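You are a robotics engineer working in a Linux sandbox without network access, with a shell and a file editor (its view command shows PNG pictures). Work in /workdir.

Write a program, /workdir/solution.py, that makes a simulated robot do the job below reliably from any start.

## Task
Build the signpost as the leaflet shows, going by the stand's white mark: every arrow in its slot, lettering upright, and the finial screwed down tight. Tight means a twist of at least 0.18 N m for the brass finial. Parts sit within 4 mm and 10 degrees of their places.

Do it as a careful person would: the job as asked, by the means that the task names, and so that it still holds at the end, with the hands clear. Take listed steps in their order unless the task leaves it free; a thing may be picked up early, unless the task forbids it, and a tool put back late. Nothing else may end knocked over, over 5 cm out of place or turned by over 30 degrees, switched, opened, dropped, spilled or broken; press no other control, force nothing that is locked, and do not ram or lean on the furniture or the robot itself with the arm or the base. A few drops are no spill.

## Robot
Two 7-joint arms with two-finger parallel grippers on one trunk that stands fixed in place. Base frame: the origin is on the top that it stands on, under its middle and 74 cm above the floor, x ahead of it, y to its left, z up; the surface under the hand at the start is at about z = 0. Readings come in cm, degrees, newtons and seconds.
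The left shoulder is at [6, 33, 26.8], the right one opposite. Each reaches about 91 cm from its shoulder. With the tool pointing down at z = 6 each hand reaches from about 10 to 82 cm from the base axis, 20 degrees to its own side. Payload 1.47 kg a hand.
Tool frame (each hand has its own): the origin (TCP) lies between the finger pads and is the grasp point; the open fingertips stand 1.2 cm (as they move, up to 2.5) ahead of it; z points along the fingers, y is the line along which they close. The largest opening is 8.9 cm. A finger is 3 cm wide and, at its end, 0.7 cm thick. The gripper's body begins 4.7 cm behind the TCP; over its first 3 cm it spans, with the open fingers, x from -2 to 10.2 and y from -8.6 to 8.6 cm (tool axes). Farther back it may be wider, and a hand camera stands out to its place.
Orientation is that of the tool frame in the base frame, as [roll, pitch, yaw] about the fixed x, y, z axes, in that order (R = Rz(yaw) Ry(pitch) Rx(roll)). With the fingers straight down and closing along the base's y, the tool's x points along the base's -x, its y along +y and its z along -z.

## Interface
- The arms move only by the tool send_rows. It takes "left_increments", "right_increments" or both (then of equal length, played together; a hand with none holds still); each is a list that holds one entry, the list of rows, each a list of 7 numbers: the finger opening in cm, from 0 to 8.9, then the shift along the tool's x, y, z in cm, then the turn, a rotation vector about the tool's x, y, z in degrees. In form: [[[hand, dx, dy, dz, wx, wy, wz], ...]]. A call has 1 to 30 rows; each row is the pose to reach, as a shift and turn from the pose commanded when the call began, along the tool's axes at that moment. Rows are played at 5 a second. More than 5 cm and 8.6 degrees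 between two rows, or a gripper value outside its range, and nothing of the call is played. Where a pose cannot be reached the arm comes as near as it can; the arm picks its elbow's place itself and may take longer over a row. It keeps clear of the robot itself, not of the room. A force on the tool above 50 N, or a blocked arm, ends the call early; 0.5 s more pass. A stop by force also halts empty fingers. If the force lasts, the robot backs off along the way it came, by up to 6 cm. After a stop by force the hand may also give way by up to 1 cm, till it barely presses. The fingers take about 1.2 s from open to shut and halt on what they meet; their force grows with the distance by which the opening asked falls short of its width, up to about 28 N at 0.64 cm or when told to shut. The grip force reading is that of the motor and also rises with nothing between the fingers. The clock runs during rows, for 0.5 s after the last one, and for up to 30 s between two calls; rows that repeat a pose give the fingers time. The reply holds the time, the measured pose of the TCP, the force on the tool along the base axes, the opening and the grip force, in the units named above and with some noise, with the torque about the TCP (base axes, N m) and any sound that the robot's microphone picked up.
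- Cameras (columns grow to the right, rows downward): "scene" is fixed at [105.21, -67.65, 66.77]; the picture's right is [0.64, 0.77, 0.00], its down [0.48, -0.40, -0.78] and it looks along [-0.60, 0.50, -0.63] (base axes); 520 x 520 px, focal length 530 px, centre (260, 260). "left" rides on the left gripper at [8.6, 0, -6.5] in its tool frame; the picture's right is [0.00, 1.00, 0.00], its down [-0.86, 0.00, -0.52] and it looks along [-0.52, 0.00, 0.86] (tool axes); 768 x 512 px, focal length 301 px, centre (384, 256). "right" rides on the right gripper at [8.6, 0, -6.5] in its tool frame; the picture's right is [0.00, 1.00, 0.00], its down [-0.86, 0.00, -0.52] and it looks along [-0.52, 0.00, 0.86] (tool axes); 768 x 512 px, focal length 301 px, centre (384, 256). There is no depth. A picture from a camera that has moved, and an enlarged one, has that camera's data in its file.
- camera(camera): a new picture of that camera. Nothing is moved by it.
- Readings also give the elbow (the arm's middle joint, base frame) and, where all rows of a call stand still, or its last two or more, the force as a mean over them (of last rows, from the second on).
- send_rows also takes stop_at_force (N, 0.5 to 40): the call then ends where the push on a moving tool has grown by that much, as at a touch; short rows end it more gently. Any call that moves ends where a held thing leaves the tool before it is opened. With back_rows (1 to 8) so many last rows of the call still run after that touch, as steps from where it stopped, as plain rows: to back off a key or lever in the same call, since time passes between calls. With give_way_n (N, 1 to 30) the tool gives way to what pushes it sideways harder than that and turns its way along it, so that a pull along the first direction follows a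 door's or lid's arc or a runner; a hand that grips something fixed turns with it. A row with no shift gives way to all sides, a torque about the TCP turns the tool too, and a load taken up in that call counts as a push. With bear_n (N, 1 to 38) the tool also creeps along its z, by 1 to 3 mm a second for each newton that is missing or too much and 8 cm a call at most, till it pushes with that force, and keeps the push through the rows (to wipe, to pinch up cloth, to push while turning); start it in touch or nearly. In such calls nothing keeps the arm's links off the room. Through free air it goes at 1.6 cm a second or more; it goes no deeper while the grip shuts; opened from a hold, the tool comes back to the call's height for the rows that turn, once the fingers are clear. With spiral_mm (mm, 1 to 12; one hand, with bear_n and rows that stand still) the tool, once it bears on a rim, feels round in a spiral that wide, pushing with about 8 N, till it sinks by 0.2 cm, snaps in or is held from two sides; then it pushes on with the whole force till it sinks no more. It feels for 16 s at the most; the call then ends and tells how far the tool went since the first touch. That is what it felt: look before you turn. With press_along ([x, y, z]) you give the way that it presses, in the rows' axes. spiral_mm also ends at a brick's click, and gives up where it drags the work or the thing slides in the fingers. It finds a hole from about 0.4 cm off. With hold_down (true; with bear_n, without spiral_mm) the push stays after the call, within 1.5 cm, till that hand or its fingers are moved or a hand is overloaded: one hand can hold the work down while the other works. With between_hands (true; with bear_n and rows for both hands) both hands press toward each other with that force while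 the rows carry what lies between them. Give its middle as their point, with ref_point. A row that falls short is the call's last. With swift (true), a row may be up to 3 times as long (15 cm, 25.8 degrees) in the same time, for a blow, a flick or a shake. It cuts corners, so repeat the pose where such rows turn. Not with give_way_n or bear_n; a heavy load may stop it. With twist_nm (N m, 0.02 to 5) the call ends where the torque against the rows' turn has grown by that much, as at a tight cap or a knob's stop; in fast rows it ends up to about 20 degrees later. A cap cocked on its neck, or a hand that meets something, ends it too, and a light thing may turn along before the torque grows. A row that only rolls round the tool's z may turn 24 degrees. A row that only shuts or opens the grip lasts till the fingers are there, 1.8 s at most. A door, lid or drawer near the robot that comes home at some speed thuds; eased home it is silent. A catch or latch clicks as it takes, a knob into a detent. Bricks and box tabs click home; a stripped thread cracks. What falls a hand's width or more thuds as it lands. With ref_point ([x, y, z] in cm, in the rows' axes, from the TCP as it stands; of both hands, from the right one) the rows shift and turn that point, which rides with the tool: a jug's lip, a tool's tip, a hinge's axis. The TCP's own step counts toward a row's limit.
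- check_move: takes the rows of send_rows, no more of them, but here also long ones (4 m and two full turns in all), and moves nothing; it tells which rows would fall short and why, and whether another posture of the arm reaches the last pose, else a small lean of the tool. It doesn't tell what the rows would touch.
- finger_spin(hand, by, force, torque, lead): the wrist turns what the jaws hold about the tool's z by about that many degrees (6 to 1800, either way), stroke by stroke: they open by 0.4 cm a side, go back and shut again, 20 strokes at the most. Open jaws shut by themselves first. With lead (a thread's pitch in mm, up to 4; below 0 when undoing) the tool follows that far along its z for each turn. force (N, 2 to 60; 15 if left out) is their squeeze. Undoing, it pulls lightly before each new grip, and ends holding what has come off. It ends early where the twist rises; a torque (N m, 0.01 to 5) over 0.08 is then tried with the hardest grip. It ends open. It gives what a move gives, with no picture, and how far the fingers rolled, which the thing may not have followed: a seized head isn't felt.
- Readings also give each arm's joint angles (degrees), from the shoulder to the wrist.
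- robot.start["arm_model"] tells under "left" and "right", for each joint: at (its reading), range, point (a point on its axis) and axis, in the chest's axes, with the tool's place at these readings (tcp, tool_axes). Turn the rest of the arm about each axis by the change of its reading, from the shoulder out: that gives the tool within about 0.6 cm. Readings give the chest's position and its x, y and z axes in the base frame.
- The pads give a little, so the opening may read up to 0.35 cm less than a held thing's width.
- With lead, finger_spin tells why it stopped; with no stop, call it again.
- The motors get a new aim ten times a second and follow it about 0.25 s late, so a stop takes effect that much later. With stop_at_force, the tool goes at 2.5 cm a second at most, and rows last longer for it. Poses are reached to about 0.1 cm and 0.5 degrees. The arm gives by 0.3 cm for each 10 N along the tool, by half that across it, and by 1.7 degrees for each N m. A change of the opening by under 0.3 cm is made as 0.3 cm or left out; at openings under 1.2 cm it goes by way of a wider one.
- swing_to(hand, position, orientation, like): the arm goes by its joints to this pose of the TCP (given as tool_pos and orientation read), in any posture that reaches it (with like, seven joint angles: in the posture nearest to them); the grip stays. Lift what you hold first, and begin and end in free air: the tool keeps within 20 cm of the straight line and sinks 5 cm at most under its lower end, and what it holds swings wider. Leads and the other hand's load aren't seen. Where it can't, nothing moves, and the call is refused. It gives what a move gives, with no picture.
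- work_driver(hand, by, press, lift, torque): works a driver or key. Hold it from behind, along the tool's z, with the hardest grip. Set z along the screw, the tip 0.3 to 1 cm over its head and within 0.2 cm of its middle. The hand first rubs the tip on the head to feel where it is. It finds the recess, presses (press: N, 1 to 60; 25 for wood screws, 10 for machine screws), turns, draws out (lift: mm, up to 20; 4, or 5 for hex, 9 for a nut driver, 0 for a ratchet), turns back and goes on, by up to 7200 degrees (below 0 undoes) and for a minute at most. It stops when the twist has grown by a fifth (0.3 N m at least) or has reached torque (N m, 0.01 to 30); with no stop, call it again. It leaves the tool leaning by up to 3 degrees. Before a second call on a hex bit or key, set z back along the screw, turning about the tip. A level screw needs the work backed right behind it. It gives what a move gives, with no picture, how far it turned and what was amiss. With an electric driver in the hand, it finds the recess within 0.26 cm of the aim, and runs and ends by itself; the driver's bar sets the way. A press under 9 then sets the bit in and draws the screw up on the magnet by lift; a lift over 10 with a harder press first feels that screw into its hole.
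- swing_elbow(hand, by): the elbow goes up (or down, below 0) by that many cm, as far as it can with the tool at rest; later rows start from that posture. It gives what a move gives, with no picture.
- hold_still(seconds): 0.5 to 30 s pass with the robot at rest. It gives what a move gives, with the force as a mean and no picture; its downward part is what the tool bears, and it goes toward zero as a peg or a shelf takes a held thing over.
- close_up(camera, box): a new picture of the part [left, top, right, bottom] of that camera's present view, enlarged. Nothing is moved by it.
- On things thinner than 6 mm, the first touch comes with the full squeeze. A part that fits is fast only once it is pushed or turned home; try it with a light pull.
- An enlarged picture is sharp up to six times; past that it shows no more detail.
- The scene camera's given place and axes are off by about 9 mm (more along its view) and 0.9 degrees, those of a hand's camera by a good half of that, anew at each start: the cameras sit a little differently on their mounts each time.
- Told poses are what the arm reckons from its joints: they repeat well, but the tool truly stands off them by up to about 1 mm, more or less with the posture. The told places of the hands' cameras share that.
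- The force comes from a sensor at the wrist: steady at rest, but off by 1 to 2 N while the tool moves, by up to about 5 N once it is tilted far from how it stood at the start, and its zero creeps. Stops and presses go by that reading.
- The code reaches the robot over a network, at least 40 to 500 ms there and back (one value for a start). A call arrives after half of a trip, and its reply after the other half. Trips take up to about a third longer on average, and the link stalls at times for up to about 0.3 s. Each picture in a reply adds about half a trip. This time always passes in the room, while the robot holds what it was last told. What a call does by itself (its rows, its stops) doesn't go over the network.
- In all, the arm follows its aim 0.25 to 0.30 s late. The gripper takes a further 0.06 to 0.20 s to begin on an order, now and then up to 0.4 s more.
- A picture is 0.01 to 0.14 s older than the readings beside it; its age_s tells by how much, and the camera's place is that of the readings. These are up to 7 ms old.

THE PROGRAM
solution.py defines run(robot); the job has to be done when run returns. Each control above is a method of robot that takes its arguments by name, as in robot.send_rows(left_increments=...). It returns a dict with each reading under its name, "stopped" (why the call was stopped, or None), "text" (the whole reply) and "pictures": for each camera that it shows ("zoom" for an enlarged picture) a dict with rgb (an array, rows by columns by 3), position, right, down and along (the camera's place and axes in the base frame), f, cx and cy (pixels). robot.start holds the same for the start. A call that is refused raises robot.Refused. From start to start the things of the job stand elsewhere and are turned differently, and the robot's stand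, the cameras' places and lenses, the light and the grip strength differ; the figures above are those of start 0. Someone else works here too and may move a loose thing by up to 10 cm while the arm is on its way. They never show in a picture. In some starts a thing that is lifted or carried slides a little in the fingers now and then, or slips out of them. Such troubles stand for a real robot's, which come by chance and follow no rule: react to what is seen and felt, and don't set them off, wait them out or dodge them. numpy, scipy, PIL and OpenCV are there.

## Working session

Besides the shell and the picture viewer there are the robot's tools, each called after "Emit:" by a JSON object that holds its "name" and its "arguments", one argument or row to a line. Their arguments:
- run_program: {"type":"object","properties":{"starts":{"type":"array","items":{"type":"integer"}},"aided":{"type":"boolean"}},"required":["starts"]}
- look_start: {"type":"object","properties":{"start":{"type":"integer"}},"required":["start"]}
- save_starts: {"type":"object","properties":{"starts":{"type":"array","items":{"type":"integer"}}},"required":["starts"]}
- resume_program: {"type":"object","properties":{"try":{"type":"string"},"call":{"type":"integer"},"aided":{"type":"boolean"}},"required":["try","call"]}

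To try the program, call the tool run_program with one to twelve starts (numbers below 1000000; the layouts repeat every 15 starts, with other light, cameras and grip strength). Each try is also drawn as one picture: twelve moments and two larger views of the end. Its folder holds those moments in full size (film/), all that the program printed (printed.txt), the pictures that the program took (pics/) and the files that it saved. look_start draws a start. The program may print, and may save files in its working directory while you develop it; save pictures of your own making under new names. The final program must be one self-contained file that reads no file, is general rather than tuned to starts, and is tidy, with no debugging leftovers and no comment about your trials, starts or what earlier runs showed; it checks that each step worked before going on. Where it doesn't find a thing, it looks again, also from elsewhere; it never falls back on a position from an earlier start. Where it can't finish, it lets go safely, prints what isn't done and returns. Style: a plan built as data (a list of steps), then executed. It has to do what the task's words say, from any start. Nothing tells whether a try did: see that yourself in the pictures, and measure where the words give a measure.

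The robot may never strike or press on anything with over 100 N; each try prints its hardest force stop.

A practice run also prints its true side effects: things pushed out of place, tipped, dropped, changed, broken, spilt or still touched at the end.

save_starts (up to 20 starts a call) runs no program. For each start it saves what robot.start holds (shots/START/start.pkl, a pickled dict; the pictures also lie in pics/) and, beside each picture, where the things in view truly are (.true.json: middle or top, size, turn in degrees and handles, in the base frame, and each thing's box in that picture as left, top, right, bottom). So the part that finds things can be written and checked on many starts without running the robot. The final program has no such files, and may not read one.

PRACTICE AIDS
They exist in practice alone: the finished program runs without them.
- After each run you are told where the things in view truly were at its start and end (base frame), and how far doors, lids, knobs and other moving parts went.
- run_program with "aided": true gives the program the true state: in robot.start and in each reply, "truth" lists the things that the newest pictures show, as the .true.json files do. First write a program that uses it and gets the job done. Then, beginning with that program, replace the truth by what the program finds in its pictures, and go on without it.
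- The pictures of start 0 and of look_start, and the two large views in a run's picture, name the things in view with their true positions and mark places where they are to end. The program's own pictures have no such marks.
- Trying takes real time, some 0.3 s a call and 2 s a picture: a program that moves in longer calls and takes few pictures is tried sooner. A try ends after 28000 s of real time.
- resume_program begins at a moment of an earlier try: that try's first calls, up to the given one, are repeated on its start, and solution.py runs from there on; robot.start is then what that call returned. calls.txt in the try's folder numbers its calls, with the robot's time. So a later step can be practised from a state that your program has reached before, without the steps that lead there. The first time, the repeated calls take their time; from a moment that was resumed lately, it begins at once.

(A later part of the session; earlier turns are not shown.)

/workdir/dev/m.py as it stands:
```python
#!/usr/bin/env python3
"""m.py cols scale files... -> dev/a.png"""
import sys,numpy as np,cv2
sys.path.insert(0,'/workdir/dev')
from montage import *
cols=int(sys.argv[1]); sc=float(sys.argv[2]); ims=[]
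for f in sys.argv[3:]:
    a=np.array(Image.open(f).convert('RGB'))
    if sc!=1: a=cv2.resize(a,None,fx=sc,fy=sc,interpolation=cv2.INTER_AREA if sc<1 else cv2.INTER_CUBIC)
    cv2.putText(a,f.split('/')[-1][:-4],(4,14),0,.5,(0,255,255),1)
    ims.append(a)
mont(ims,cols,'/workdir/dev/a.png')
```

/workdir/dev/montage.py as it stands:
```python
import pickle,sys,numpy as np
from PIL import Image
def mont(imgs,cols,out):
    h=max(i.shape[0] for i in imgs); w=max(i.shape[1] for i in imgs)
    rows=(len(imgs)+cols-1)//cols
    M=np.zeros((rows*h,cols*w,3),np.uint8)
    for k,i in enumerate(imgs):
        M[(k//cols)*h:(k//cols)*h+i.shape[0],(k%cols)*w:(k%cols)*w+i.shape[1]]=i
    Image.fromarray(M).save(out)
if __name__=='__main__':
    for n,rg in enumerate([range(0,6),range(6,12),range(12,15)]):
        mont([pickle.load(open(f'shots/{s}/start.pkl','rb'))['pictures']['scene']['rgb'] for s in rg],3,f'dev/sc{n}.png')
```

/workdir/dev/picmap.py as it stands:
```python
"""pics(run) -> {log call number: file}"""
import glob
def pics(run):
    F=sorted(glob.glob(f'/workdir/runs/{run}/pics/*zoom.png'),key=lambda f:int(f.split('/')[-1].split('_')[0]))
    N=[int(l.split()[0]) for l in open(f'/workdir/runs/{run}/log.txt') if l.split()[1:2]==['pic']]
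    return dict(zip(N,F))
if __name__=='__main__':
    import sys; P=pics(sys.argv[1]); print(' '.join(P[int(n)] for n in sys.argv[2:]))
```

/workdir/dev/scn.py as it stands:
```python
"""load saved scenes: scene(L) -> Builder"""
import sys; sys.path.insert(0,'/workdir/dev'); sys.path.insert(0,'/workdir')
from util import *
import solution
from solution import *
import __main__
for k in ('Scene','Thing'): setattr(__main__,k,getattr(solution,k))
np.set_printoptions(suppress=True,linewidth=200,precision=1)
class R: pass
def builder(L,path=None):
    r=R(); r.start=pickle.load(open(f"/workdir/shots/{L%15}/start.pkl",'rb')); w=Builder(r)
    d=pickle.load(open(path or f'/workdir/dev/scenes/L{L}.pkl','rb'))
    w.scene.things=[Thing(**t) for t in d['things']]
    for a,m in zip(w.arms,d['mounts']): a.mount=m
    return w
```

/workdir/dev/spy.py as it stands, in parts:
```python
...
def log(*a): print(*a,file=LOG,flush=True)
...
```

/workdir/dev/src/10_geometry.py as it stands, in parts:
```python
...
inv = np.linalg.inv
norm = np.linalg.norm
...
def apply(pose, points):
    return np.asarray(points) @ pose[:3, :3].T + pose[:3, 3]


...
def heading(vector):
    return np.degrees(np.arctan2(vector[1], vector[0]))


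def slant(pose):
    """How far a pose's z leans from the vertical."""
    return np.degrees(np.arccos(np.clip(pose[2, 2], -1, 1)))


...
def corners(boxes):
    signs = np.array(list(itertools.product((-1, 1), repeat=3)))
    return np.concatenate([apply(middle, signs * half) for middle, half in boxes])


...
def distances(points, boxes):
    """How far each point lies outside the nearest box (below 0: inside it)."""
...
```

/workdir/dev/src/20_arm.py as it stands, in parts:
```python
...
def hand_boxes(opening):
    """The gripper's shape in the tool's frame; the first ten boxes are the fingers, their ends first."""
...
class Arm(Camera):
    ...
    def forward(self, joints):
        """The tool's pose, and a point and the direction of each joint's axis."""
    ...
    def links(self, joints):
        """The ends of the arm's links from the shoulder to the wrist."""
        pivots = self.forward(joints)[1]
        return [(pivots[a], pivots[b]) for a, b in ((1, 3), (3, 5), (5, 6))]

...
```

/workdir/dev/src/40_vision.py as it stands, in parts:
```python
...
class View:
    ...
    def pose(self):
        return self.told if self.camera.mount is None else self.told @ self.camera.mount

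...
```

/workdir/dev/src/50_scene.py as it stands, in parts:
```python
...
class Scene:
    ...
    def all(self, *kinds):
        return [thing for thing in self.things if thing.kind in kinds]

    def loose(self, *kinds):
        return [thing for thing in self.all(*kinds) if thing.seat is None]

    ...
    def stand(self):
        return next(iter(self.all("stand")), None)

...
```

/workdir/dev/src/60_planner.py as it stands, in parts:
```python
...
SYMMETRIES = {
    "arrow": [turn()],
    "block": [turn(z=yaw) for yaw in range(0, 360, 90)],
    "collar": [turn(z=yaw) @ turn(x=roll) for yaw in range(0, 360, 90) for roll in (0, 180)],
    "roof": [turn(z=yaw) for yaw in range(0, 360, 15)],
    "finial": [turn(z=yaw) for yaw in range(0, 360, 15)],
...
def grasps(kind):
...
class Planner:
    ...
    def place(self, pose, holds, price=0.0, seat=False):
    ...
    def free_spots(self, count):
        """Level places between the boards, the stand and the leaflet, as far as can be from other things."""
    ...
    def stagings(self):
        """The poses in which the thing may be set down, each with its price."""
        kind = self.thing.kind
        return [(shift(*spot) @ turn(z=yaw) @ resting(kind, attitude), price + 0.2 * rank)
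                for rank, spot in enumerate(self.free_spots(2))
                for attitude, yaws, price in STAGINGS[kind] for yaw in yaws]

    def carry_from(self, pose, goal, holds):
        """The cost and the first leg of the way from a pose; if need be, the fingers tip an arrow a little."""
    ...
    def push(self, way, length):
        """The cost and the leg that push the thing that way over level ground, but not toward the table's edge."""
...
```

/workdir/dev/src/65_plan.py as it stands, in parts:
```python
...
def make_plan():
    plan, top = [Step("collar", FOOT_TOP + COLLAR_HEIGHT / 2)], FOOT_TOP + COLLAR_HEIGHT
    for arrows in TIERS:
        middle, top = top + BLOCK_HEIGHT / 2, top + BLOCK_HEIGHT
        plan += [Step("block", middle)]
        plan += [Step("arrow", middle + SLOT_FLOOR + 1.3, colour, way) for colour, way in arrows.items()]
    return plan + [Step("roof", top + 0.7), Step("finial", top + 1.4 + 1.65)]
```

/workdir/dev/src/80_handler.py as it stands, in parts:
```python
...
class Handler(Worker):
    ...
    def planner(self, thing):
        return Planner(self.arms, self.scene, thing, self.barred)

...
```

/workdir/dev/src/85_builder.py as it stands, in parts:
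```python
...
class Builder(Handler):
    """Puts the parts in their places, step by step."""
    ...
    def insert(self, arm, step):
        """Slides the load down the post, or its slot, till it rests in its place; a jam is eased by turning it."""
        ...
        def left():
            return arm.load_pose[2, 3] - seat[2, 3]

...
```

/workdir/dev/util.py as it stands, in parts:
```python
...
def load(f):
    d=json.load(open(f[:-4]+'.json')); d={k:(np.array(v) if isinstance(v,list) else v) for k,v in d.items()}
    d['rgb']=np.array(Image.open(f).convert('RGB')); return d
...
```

View /workdir/dev/a.png

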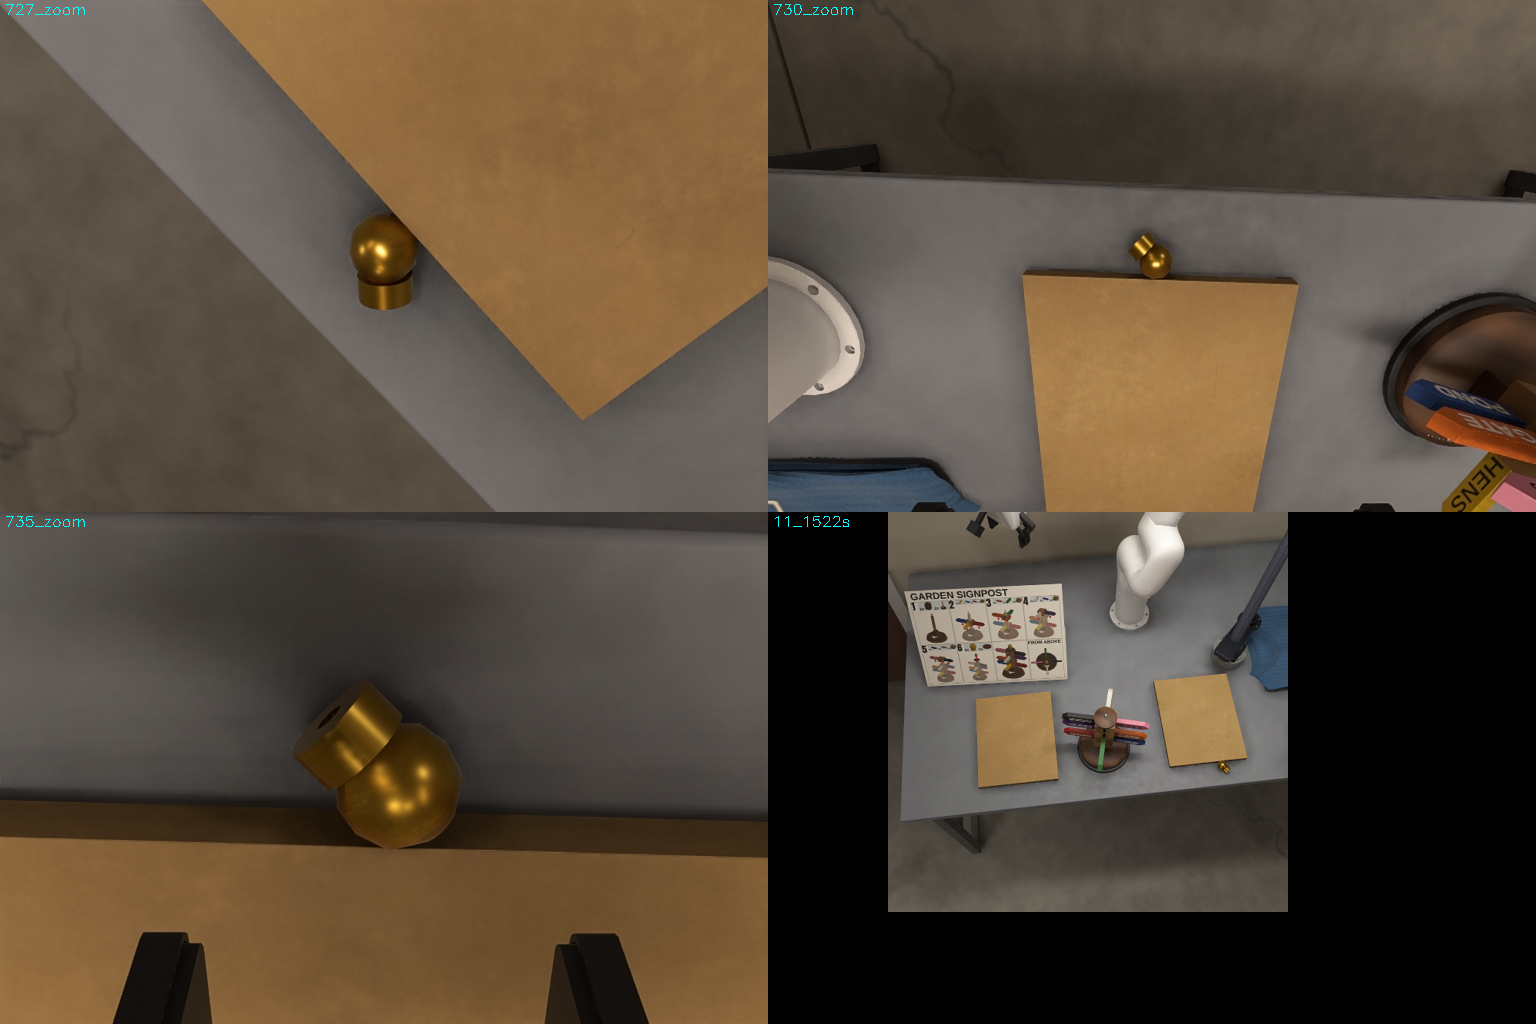

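```bash
cd /workdir && cat > dev/t_x.py <<'E'
import sys; sys.path.insert(0,'/workdir/dev')
from scn import *
import time
w=builder(14,'/workdir/runs/030_start44/v700.pkl'); sc=w.scene
for t in sc.things:
    if t.seat is None: print(t,t.at,round(heading(t.pose[:3,0])),round(slant(t.pose)),t.sure,t.seat is not None)
th=sc.loose('finial')[0]; print(th.pose.round(2), heading(th.pose[:3,2]))
p=w.planner(th); holds=grasps('finial'); a=w.right
tools=th.pose@np.array(SYMMETRIES['finial'])[:,None]@holds.tools
pl=p.place(th.pose,holds); print('start',[(pl.costs[i]<np.inf).sum() for i in (0,1)],pl.costs.min())
goal=p.place(sc.stand.pose@make_plan()[-1].seat,holds,seat=True); print('goal',[(goal.costs[i]<np.inf).sum() for i in (0,1)],goal.costs.min())
print('stagings',len(p.stagings()),list(p.free_spots(2)))
for b in sc.all('board'): print(apply(inv(b.pose),th.at))
t=time.time(); print(p.carry_from(th.pose,goal,holds),time.time()-t)
for way in range(0,360,45):
    for l in (2.8,5,8): print(way,l,round(p.push(way,l)[0],1),end=' | ')
E
python3 dev/t_x.py
```

```text
stand [ 47.4 -11.3   0. ] -150 0 True False
leaflet [ 43.6 -55.4  -0.1] 42 0 True False
board [ 60.8 -32.5   0. ] 45 0 True False
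board [23.4  5.   0. ] 45 0 True False
finial [31.4 18.4  1.3] -98 84 True False
[[-0.   1.  -0.1 31.4]
 [-0.1 -0.1 -1.  18.4]
 [-1.   0.   0.1  1.3]
 [ 0.   0.   0.   1. ]] -98.20812041399778
start [np.int64(0), np.int64(0)] inf
goal [np.int64(72), np.int64(72)] 0.050041254127898935
stagings 18 [array([25.4,  9.9,  1.7]), array([ 62.8, -38.6,   1.7])]
[15.1 56.9  1.3]
[15.1  3.8  1.2]
(inf, None) 0.015049934387207031
0 2.8 inf | 0 5 inf | 0 8 inf | 45 2.8 inf | 45 5 inf | 45 8 inf | 90 2.8 inf | 90 5 inf | 90 8 inf | 135 2.8 3.6 | 135 5 4.8 | 135 8 6.3 | 180 2.8 inf | 180 5 inf | 180 8 inf | 225 2.8 inf | 225 5 inf | 225 8 inf | 270 2.8 inf | 270 5 inf | 270 8 inf | 315 2.8 3.6 | 315 5 4.6 | 315 8 6.1 | 
```

```bash
cd /workdir && grep -E 'TROUBLE|====|LOW|SURVEY|REFUSED|check (right|left) [^o]' runs/030_start41/log.txt | cut -c1-330 | head -70; echo; grep -E 'TROUBLE|LOW' runs/030_start42/log.txt | cut -c1-200
```

```text
SURVEY lacks {} mirages []
==== collar at 5.4 cm [ 67.12 -26.76   3.7 ] 1.8208682541458237 ('right', False, False)
==== block at 9.1 cm [ 55.08 -27.43   3.41] 1.9689845733841846 ('right', False, False)
==== yellow arrow at 9.3 cm [16.5   4.56  3.01] 2.9399970684748293 ('right', False, False)
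==== blue arrow at 9.3 cm [ 67.26 -32.13   3.  ] 1.760189786723568 ('right', False, False)
==== red arrow at 9.3 cm [24.86  6.09  2.99] 2.3973522443047663 ('right', False, False)
LOW finial [9.51 5.54 2.98] 0.07 102
TROUBLE red arrow at 9.3 cm the finial is not where it was
225 swing_to right {'position': [16.1, 19.6, 34.7], 'orientation': [180.0, 5.7, 0.0], 'like': [76.8, 13.2, -0.3, 81.0, 5.7, 87.2, 76.3]} REFUSED it found no way there; nothing moved
227 swing_to right {'position': [16.1, 19.6, 34.7], 'orientation': [180.0, 5.7, 0.0], 'like': [76.8, 13.2, -0.3, 81.0, 5.7, 87.2, 76.3]} REFUSED it found no way there; nothing moved
229 swing_to right {'position': [16.1, 19.6, 34.7], 'orientation': [180.0, 5.7, 0.0], 'like': [76.8, 13.2, -0.3, 81.0, 5.7, 87.2, 76.3]} REFUSED it found no way there; nothing moved
231 swing_to right {'position': [16.1, 19.6, 34.7], 'orientation': [180.0, 5.7, 0.0], 'like': [76.8, 13.2, -0.3, 81.0, 5.7, 87.2, 76.3]} REFUSED it found no way there; nothing moved
233 swing_to right {'position': [16.1, 19.6, 34.7], 'orientation': [180.0, 5.7, 0.0], 'like': [76.8, 13.2, -0.3, 81.0, 5.7, 87.2, 76.3]} REFUSED it found no way there; nothing moved
235 swing_to right {'position': [16.1, 19.6, 34.7], 'orientation': [180.0, 5.7, 0.0], 'like': [76.8, 13.2, -0.3, 81.0, 5.7, 87.2, 76.3]} REFUSED it found no way there; nothing moved
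SURVEY lacks {} mirages []
==== red arrow at 9.3 cm [24.9   6.06  3.01] 2.3981498678243076 ('right', False, False)
==== block at 12.5 cm [28.33 -0.07  3.42] 1.3661617965270536 ('right', False, False)
==== orange arrow at 12.7 cm [24.87 20.23  3.  ] 1.8819828326020682 ('right', False, False)
313 check right right hand would fall short: row 4, 5, 6, 7, 8, 9 (row 4: the arm would meet the other arm; short by 2.2 cm and 0.0 degrees; no clear posture reaches the last pose from here; it does with the tool turned by [9.0, -11.0, 4.0] degrees about the base axes)
TROUBLE orange arrow at 12.7 cm the right arm can't get to [24. 21.  6.]
==== orange arrow at 12.7 cm [24.87 20.23  3.  ] 2.7486424057975243 ('right', False, False)
318 check right right hand would fall short: row 1, 2, 3, 4, 5, 6, 7, 8, 9, 10 (row 1: the arm would meet the other arm; short by 3.0 cm and 0.0 degrees; another posture of the arm reaches the last pose)
TROUBLE orange arrow at 12.7 cm the right arm can't get to [26. 19.  6.]
==== orange arrow at 12.7 cm [24.87 20.23  3.  ] 3.1306709308670935 ('right', False, False)
320 swing_to right {'position': [25.4, 19.6, 32.2], 'orientation': [-180.0, 15.0, 130.3], 'like': [75.6, 25.5, -0.5, 67.2, -12.1, 95.9, -55.5]} REFUSED it found no way there; nothing moved
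321 swing_to right {'position': [25.6, 19.4, 32.4], 'orientation': [-180.0, 11.2, 130.4], 'like': [72.5, 23.0, 1.7, 70.3, -10.0, 92.9, -56.3]} REFUSED it found no way there; nothing moved
322 swing_to right {'position': [25.6, 19.4, 32.6], 'orientation': [180.0, 9.4, 130.4], 'like': [70.9, 21.7, 2.7, 71.9, -8.9, 91.5, -56.7]} REFUSED it found no way there; nothing moved
324 swing_to right {'position': [25.4, 19.6, 32.2], 'orientation': [-180.0, 15.0, 130.3], 'like': [75.6, 25.5, -0.5, 67.2, -12.1, 95.9, -55.5]} REFUSED it found no way there; nothing moved
326 swing_to right {'position': [25.4, 19.6, 32.2], 'orientation': [-180.0, 15.0, 130.3], 'like': [75.6, 25.5, -0.5, 67.2, -12.1, 95.9, -55.5]} REFUSED it found no way there; nothing moved
328 swing_to right {'position': [25.4, 19.6, 32.2], 'orientation': [-180.0, 15.0, 130.3], 'like': [75.6, 25.5, -0.5, 67.2, -12.1, 95.9, -55.5]} REFUSED it found no way there; nothing moved
TROUBLE orange arrow at 12.7 cm the right arm can't get over [25. 20.  5.]
==== orange arrow at 12.7 cm [24.87 20.23  3.  ] 3.1977117591244206 ('right', False, False)
330 swing_to right {'position': [24.7, 20.5, 32.0], 'orientation': [-180.0, 7.5, 130.3], 'like': [73.6, 22.4, -0.2, 71.8, -6.2, 89.8, -56.6]} REFUSED it found no way there; nothing moved
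332 swing_to right {'position': [24.7, 20.5, 32.0], 'orientation': [-180.0, 7.5, 130.3], 'like': [73.6, 22.4, -0.2, 71.8, -6.2, 89.8, -56.6]} REFUSED it found no way there; nothing moved
334 swing_to right {'position': [24.7, 20.5, 32.0], 'orientation': [-180.0, 7.5, 130.3], 'like': [73.6, 22.4, -0.2, 71.8, -6.2, 89.8, -56.6]} REFUSED it found no way there; nothing moved
336 swing_to right {'position': [24.7, 20.5, 32.0], 'orientation': [-180.0, 7.5, 130.3], 'like': [73.6, 22.4, -0.2, 71.8, -6.2, 89.8, -56.6]} REFUSED it found no way there; nothing moved
338 swing_to right {'position': [24.7, 20.5, 32.0], 'orientation': [-180.0, 7.5, 130.3], 'like': [73.6, 22.4, -0.2, 71.8, -6.2, 89.8, -56.6]} REFUSED it found no way there; nothing moved
340 swing_to right {'position': [24.7, 20.5, 32.0], 'orientation': [-180.0, 7.5, 130.3], 'like': [73.6, 22.4, -0.2, 71.8, -6.2, 89.8, -56.6]} REFUSED it found no way there; nothing moved
TROUBLE orange arrow at 12.7 cm the right arm can't get over [25. 20.  5.]
==== orange arrow at 12.7 cm [24.87 20.23  3.  ] 3.3360865375515494 ('right', False, False)
342 swing_to right {'position': [23.9, 21.4, 31.9], 'orientation': [-180.0, 0.0, 130.3], 'like': [71.8, 19.6, -0.0, 76.8, -0.0, 83.6, -58.5]} REFUSED it found no way there; nothing moved
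344 swing_to right {'position': [23.9, 21.4, 31.9], 'orientation': [-180.0, 0.0, 130.3], 'like': [71.8, 19.6, -0.0, 76.8, -0.0, 83.6, -58.5]} REFUSED it found no way there; nothing moved
346 swing_to right {'position': [23.9, 21.4, 31.9], 'orientation': [-180.0, 0.0, 130.3], 'like': [71.8, 19.6, -0.0, 76.8, -0.0, 83.6, -58.5]} REFUSED it found no way there; nothing moved
348 swing_to right {'position': [23.9, 21.4, 31.9], 'orientation': [-180.0, 0.0, 130.3], 'like': [71.8, 19.6, -0.0, 76.8, -0.0, 83.6, -58.5]} REFUSED it found no way there; nothing moved
350 swing_to right {'position': [23.9, 21.4, 31.9], 'orientation': [-180.0, 0.0, 130.3], 'like': [71.8, 19.6, -0.0, 76.8, -0.0, 83.6, -58.5]} REFUSED it found no way there; nothing moved
352 swing_to right {'position': [23.9, 21.4, 31.9], 'orientation': [-180.0, 0.0, 130.3], 'like': [71.8, 19.6, -0.0, 76.8, -0.0, 83.6, -58.5]} REFUSED it found no way there; nothing moved
TROUBLE orange arrow at 12.7 cm the right arm can't get over [24. 21.  5.]
==== orange arrow at 12.7 cm [24.87 20.23  3.  ] 3.5730308574005356 ('right', False, False)
357 check right right hand would fall short: row 1, 2, 3, 4, 5, 6, 7, 8, 9, 10 (row 1: the arm would meet the other arm; short by 2.4 cm and 0.0 degrees; another posture of the arm reaches the last pose)
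TROUBLE orange arrow at 12.7 cm the right arm can't get to [24. 22.  6.]
==== orange arrow at 12.7 cm [24.87 20.23  3.  ] 3.6833535999017633 ('right', False, False)
362 check right right hand would fall short: row 10, 11, 12, 13, 14 (row 10: the arm would meet the other arm; short by 2.4 cm and 0.0 degrees; no clear posture reaches the last pose from here; it does with the tool turned by [-9.0, 11.0, -4.0] degrees about the base axes)
TROUBLE orange arrow at 12.7 cm the right arm can't get to [24. 21.  5.]
==== orange arrow at 12.7 cm [24.87 20.23  3.  ] 3.7287770922695556 ('right', False, False)
367 check right right hand would fall short: row 9, 10 (row 9: the arm would meet the other arm; short by 2.4 cm and 0.0 degrees; another posture of the arm reaches the last pose)
TROUBLE orange arrow at 12.7 cm the right arm can't get to [24. 22.  5.]
==== orange arrow at 12.7 cm [24.87 20.23  3.  ] 4.081564819153007 ('right', False, False)
372 check right right hand would fall short: row 8, 9, 10, 11, 12, 13, 14 (row 8: the arm would meet the other arm; short by 0.7 cm and 0.0 degrees; another posture of the arm reaches the last pose)
TROUBLE orange arrow at 12.7 cm the right arm can't get to [23. 23.  5.]
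==== orange arrow at 12.7 cm [24.87 20.23  3.  ] 4.11905121753677 ('right', False, False)
LOW finial [11.25 19.65  1.26] 0.15 83
TROUBLE orange arrow at 12.7 cm the finial is not where it was
SURVEY lacks {} mirages []
==== orange arrow at 12.7 cm [24.87 20.25  3.  ] 4.120637028599468 ('right', False, False)
LOW finial [11.26 19.65  1.27] 0.12 84
TROUBLE orange arrow at 12.7 cm the finial is not where it was
SURVEY lacks {} mirages []
==== orange arrow at 12.7 cm [24.87 20.25  3.  ] 4.120739978836728 ('right', False, False)
LOW finial [11.29 19.64  1.26] 0.17 83
TROUBLE orange arrow at 12.7 cm the finial is not where it was

LOW finial [15.29  0.46  3.02] 0.51 78
LOW finial [15.29  0.46  3.02] 0.53 105
LOW finial [15.29  0.46  3.02] 0.39 84
TROUBLE finial at 24.0 cm the finial is not where it was
LOW finial [25.45 10.52  3.33] 0.35 54
TROUBLE finial at 24.0 cm the finial is not where it was
```

```bash
cd /workdir && cat > dev/t_x.py <<'E'
import sys; sys.path.insert(0,'/workdir/dev')
from scn import *
import re,ast,glob
rows=[]
for run in sorted(glob.glob('runs/030*')+glob.glob('runs/029*')):
    L=int(run.split('start')[1]); r=R(); r.start=pickle.load(open(f"/workdir/shots/{L%15}/start.pkl",'rb')); w=Builder(r); a=w.right
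    lines=open(run+'/log.txt').read().split('\n')
    for i,l in enumerate(lines):
        m=re.match(r"(\d+) swing_to right (\{.*?\}) (REFUSED|->)",l)
        if not m: continue
        j=np.array(ast.literal_eval(m[2])['like']); P=a.forward(j)[0]
        bones=np.concatenate([np.linspace(*e,7) for e in a.links(j)]); hand=apply(P,corners(hand_boxes(3.0)[10:]))
        dh,db=distances(hand,a.neighbour).min(),distances(bones,a.neighbour).min()
        nxt=[x for x in lines[i+1:i+5] if ' check right' in x]
        st='REF' if m[3]=='REFUSED' else ('BAD' if nxt and 'other arm' in nxt[0] else ('ok+' if nxt else 'ok'))
        wr=a.forward(j)[1][5]; 
        if dh<9 or db<13 or st in('REF','BAD'): rows.append((round(dh,1),round(db,1),st,run[5:],tuple(P[:3,3].round().tolist()),round(heading(P[:3,0])),round(norm(apply(P,[9,0,-8])[:2]-w.left.pivots[0,:2]),1),round(norm(apply(P,[0,0,-8])[:2]-w.left.pivots[0,:2]),1)))
for r in sorted(set(rows)): print(*r)
E
python3 dev/t_x.py | head -70; python3 dev/m.py 2 1.0 $(python3 dev/picmap.py 030_start41 $(grep -B1 'LOW finial' runs/030_start41/log.txt | grep ' pic ' | cut -d' ' -f1 | head -2) ) $(python3 dev/picmap.py 030_start42 $(grep -B3 'TROUBLE finial' runs/030_start42/log.txt | grep ' pic ' | cut -d' ' -f1 | head -2) )
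```

```text
2.8 15.3 REF 030_start41 (23.0, 23.0, 31.0) 130 12.2 20.5
3.4 10.3 REF 030_start39 (9.0, 21.0, 36.0) 13 16.9 13.0
3.5 11.8 REF 029_start21 (8.0, 22.0, 36.0) 179 14.8 12.8
3.6 10.4 REF 030_start39 (9.0, 21.0, 36.0) 13 17.0 13.1
3.6 15.4 REF 030_start41 (24.0, 21.0, 32.0) 130 13.0 21.3
3.7 10.4 REF 030_start39 (3.0, 20.0, 35.0) 0 14.6 13.3
3.7 10.4 REF 030_start39 (3.0, 20.0, 35.0) 0 14.7 13.4
3.7 11.7 REF 029_start21 (14.0, 22.0, 35.0) -121 19.9 14.8
3.7 11.7 REF 030_start39 (5.0, 22.0, 37.0) 4 16.0 12.7
3.7 11.9 ok 029_start20 (-1.0, 20.0, 31.0) -163 19.7 14.7
3.7 12.2 REF 030_start39 (1.0, 21.0, 37.0) -14 16.6 13.7
3.8 11.4 REF 030_start39 (12.0, 21.0, 37.0) 0 20.7 14.4
3.8 16.3 ok 030_start39 (-5.0, 16.0, 32.0) 94 13.1 20.1
3.8 16.3 ok 030_start39 (-5.0, 17.0, 32.0) 94 13.1 20.1
3.9 10.6 REF 030_start39 (3.0, 20.0, 35.0) 0 14.9 13.5
3.9 10.7 REF 030_start39 (3.0, 20.0, 35.0) 0 15.0 13.6
3.9 11.2 REF 030_start39 (5.0, 20.0, 36.0) -32 19.8 13.2
3.9 12.0 REF 029_start21 (14.0, 22.0, 35.0) -121 20.1 15.0
3.9 12.0 REF 029_start21 (14.0, 22.0, 35.0) -120 20.1 15.0
3.9 12.1 REF 029_start21 (14.0, 22.0, 36.0) -121 20.1 15.0
3.9 13.5 ok 030_start39 (-0.0, 19.0, 36.0) 35 10.9 15.5
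3.9 13.9 REF 030_start41 (25.0, 20.0, 32.0) 130 13.5 21.6
3.9 14.7 REF 030_start41 (25.0, 21.0, 32.0) 130 13.2 21.5
3.9 16.3 ok 030_start39 (-5.0, 16.0, 32.0) 94 13.2 20.1
3.9 17.4 ok 029_start20 (5.0, 17.0, 33.0) 89 10.2 18.4
4.0 12.1 REF 029_start21 (14.0, 22.0, 35.0) -121 20.2 15.1
4.0 12.1 REF 029_start21 (14.0, 22.0, 36.0) -121 20.2 15.1
4.0 16.7 ok 030_start39 (-5.0, 16.0, 32.0) 94 13.2 20.4
4.2 11.0 REF 030_start39 (3.0, 19.0, 35.0) 0 15.4 13.8
4.2 13.3 BAD 030_start43 (24.0, 12.0, 32.0) -45 29.9 22.7
4.2 17.5 BAD 030_start41 (23.0, 23.0, 31.0) 130 13.6 21.7
4.3 11.1 REF 030_start39 (3.0, 19.0, 35.0) 0 15.5 13.8
4.3 13.1 ok 029_start15 (24.0, 12.0, 32.0) -47 29.8 22.6
4.3 13.3 BAD 030_start44 (24.0, 12.0, 32.0) -45 29.9 22.8
4.3 13.3 ok 029_start17 (24.0, 12.0, 32.0) -45 29.9 22.8
4.4 17.0 BAD 030_start41 (24.0, 22.0, 33.0) 130 13.6 22.0
4.5 12.4 ok 030_start39 (-5.0, 20.0, 32.0) -154 24.2 16.7
4.5 12.6 REF 029_start21 (14.0, 22.0, 36.0) -121 20.6 15.4
4.5 13.2 ok 029_start20 (24.0, 12.0, 32.0) -46 30.0 22.8
4.6 12.6 ok 030_start39 (-5.0, 20.0, 32.0) -154 24.2 16.8
4.6 13.2 REF 029_start21 (11.0, 21.0, 36.0) -151 18.1 14.6
4.6 15.1 REF 030_start41 (26.0, 20.0, 32.0) 130 14.0 22.3
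4.7 11.4 ok 030_start39 (-10.0, 23.0, 35.0) -90 24.4 18.0
4.7 12.6 ok 030_start39 (-5.0, 20.0, 32.0) -154 24.3 16.8
4.7 12.6 ok 030_start39 (-5.0, 20.0, 32.0) -154 24.3 16.9
4.7 12.7 ok 030_start39 (-5.0, 20.0, 32.0) -154 24.3 16.9
4.8 12.1 ok 030_start39 (2.0, 19.0, 35.0) -46 21.2 14.8
4.8 13.1 BAD 030_start43 (22.0, 13.0, 32.0) -45 29.4 21.7
4.9 13.1 BAD 030_start44 (22.0, 13.0, 32.0) -45 29.4 21.6
4.9 14.6 REF 030_start39 (17.0, 24.0, 35.0) 91 15.2 17.6
4.9 15.0 REF 030_start39 (14.0, 23.0, 37.0) 42 19.3 16.7
5.0 13.1 ok 029_start20 (23.0, 14.0, 32.0) -46 29.5 21.7
5.0 14.7 REF 030_start39 (17.0, 24.0, 35.0) 91 15.3 17.7
5.0 15.1 REF 030_start39 (13.0, 23.0, 37.0) 42 19.3 16.8
5.1 13.1 ok 030_start39 (-4.0, 19.0, 32.0) -154 24.4 17.1
5.1 15.2 REF 030_start39 (14.0, 23.0, 37.0) 42 19.5 16.9
5.1 15.2 REF 030_start39 (14.0, 23.0, 38.0) 42 19.5 16.9
5.1 15.8 REF 030_start41 (26.0, 19.0, 33.0) 130 14.4 22.7
5.2 12.0 REF 030_start39 (9.0, 19.0, 36.0) -2 19.1 14.3
5.2 12.0 REF 030_start39 (9.0, 19.0, 36.0) -1 19.1 14.4
5.2 12.6 BAD 030_start43 (25.0, 18.0, 32.0) -30 29.1 20.9
5.2 14.3 BAD 030_start40 (24.0, 11.0, 32.0) -45 30.8 23.7
5.3 12.1 REF 030_start39 (9.0, 19.0, 36.0) -1 19.2 14.5
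5.3 12.6 ok 030_start39 (5.0, 18.0, 35.0) -24 20.2 14.8
5.3 12.7 ok 030_start39 (5.0, 18.0, 36.0) -25 20.2 14.8
5.3 14.9 REF 030_start39 (18.0, 24.0, 35.0) 91 15.4 18.0
5.3 14.9 REF 030_start39 (18.0, 24.0, 35.0) 91 15.5 18.0
5.3 15.0 REF 030_start39 (18.0, 24.0, 35.0) 91 15.5 18.0
5.3 15.4 REF 030_start39 (14.0, 22.0, 37.0) 42 19.6 17.0
5.3 16.2 BAD 030_start41 (26.0, 19.0, 33.0) 130 14.5 22.9
```

```bash
cd /workdir && python3 dev/t_x.py | tail -n +71 | awk '{k=int($1*2)/2; c[k" "$3]++} END{for(x in c) print x, c[x]}' | sort -n | tr '\n' ';'; python3 dev/t_x.py | tail -n +71 | grep -E 'BAD|REF' | head -40
```

```text
5 REF 3;5.5 BAD 1;5.5 REF 30;5.5 ok 18;6 REF 5;6 ok 16;6 ok+ 3;6.5 BAD 2;6.5 REF 17;6.5 ok 20;6.5 ok+ 1;7 BAD 1;7 REF 5;7 ok 20;7 ok+ 1;7.5 REF 1;7.5 ok 18;8 ok 23;8.5 ok 12;9 ok 1;10.5 REF 1;19.5 REF 1;21 BAD 3;31.5 REF 1;49 REF 1;51 REF 1;52 REF 1;61 REF 1;5.4 12.3 REF 030_start39 (9.0, 19.0, 36.0) -1 19.4 14.6
5.4 15.2 REF 030_start39 (15.0, 22.0, 38.0) 64 17.7 17.7
5.4 15.2 REF 030_start39 (16.0, 22.0, 38.0) 64 17.8 17.7
5.5 11.8 REF 029_start19 (10.0, 19.0, 39.0) 180 15.6 14.0
5.5 12.3 REF 030_start39 (9.0, 19.0, 36.0) -2 19.6 14.7
5.5 12.3 REF 030_start39 (9.0, 19.0, 36.0) -1 19.3 14.6
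5.5 12.3 REF 030_start39 (9.0, 19.0, 36.0) -1 19.5 14.7
5.5 12.4 REF 030_start39 (9.0, 19.0, 36.0) -1 19.4 14.7
5.5 12.4 REF 030_start39 (9.0, 19.0, 36.0) -1 19.5 14.7
5.5 13.4 REF 030_start39 (-3.0, 19.0, 36.0) -30 19.5 16.7
5.5 13.6 REF 030_start39 (14.0, 20.0, 37.0) 0 22.9 16.7
5.5 14.3 REF 029_start21 (21.0, 27.0, 34.0) 89 17.4 18.2
5.6 12.4 REF 030_start39 (9.0, 19.0, 36.0) -1 19.5 14.8
5.6 13.7 REF 030_start39 (14.0, 20.0, 37.0) 0 23.0 16.8
5.6 14.4 REF 029_start21 (21.0, 27.0, 35.0) 89 17.4 18.3
5.6 14.5 REF 029_start21 (21.0, 27.0, 35.0) 89 17.4 18.3
5.6 14.9 REF 030_start39 (15.0, 22.0, 38.0) 48 19.5 17.5
5.7 14.1 BAD 030_start40 (23.0, 13.0, 32.0) -45 30.3 22.6
5.7 14.6 REF 029_start21 (21.0, 27.0, 34.0) 89 17.5 18.4
5.7 14.6 REF 029_start21 (21.0, 27.0, 35.0) 89 17.5 18.4
5.8 12.6 REF 030_start39 (9.0, 19.0, 36.0) -1 19.8 15.1
5.8 12.6 REF 030_start39 (9.0, 19.0, 36.0) -1 19.9 15.1
5.8 13.1 REF 030_start41 (16.0, 20.0, 35.0) 0 24.0 17.3
5.8 13.9 REF 030_start39 (14.0, 20.0, 37.0) 0 23.2 17.0
5.8 14.8 REF 029_start21 (21.0, 27.0, 35.0) 89 17.5 18.6
5.8 15.0 REF 030_start39 (15.0, 21.0, 38.0) 48 19.6 17.7
5.8 15.4 REF 030_start39 (18.0, 23.0, 35.0) 91 15.8 18.5
5.8 15.4 REF 030_start39 (18.0, 23.0, 35.0) 91 15.9 18.5
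5.8 15.9 REF 030_start39 (14.0, 22.0, 37.0) 42 20.0 17.5
5.9 12.7 REF 030_start39 (9.0, 19.0, 36.0) -1 19.9 15.1
5.9 12.7 REF 030_start39 (10.0, 19.0, 36.0) -1 19.9 15.1
5.9 14.0 REF 030_start39 (14.0, 20.0, 37.0) 0 23.3 17.1
5.9 14.0 REF 030_start39 (14.0, 20.0, 37.0) 0 23.4 17.1
5.9 15.0 REF 030_start39 (15.0, 21.0, 38.0) 48 19.6 17.7
6.0 15.3 REF 030_start39 (16.0, 21.0, 38.0) 48 19.8 17.9
6.1 15.5 REF 030_start39 (16.0, 21.0, 38.0) 48 19.9 18.1
6.2 15.6 REF 030_start39 (16.0, 21.0, 38.0) 48 20.0 18.1
6.3 14.4 REF 030_start39 (14.0, 19.0, 37.0) 0 23.8 17.5
6.3 14.5 REF 030_start39 (14.0, 19.0, 37.0) 0 23.9 17.6
6.5 11.8 BAD 030_start41 (24.0, 21.0, 33.0) -50 27.9 19.5
```

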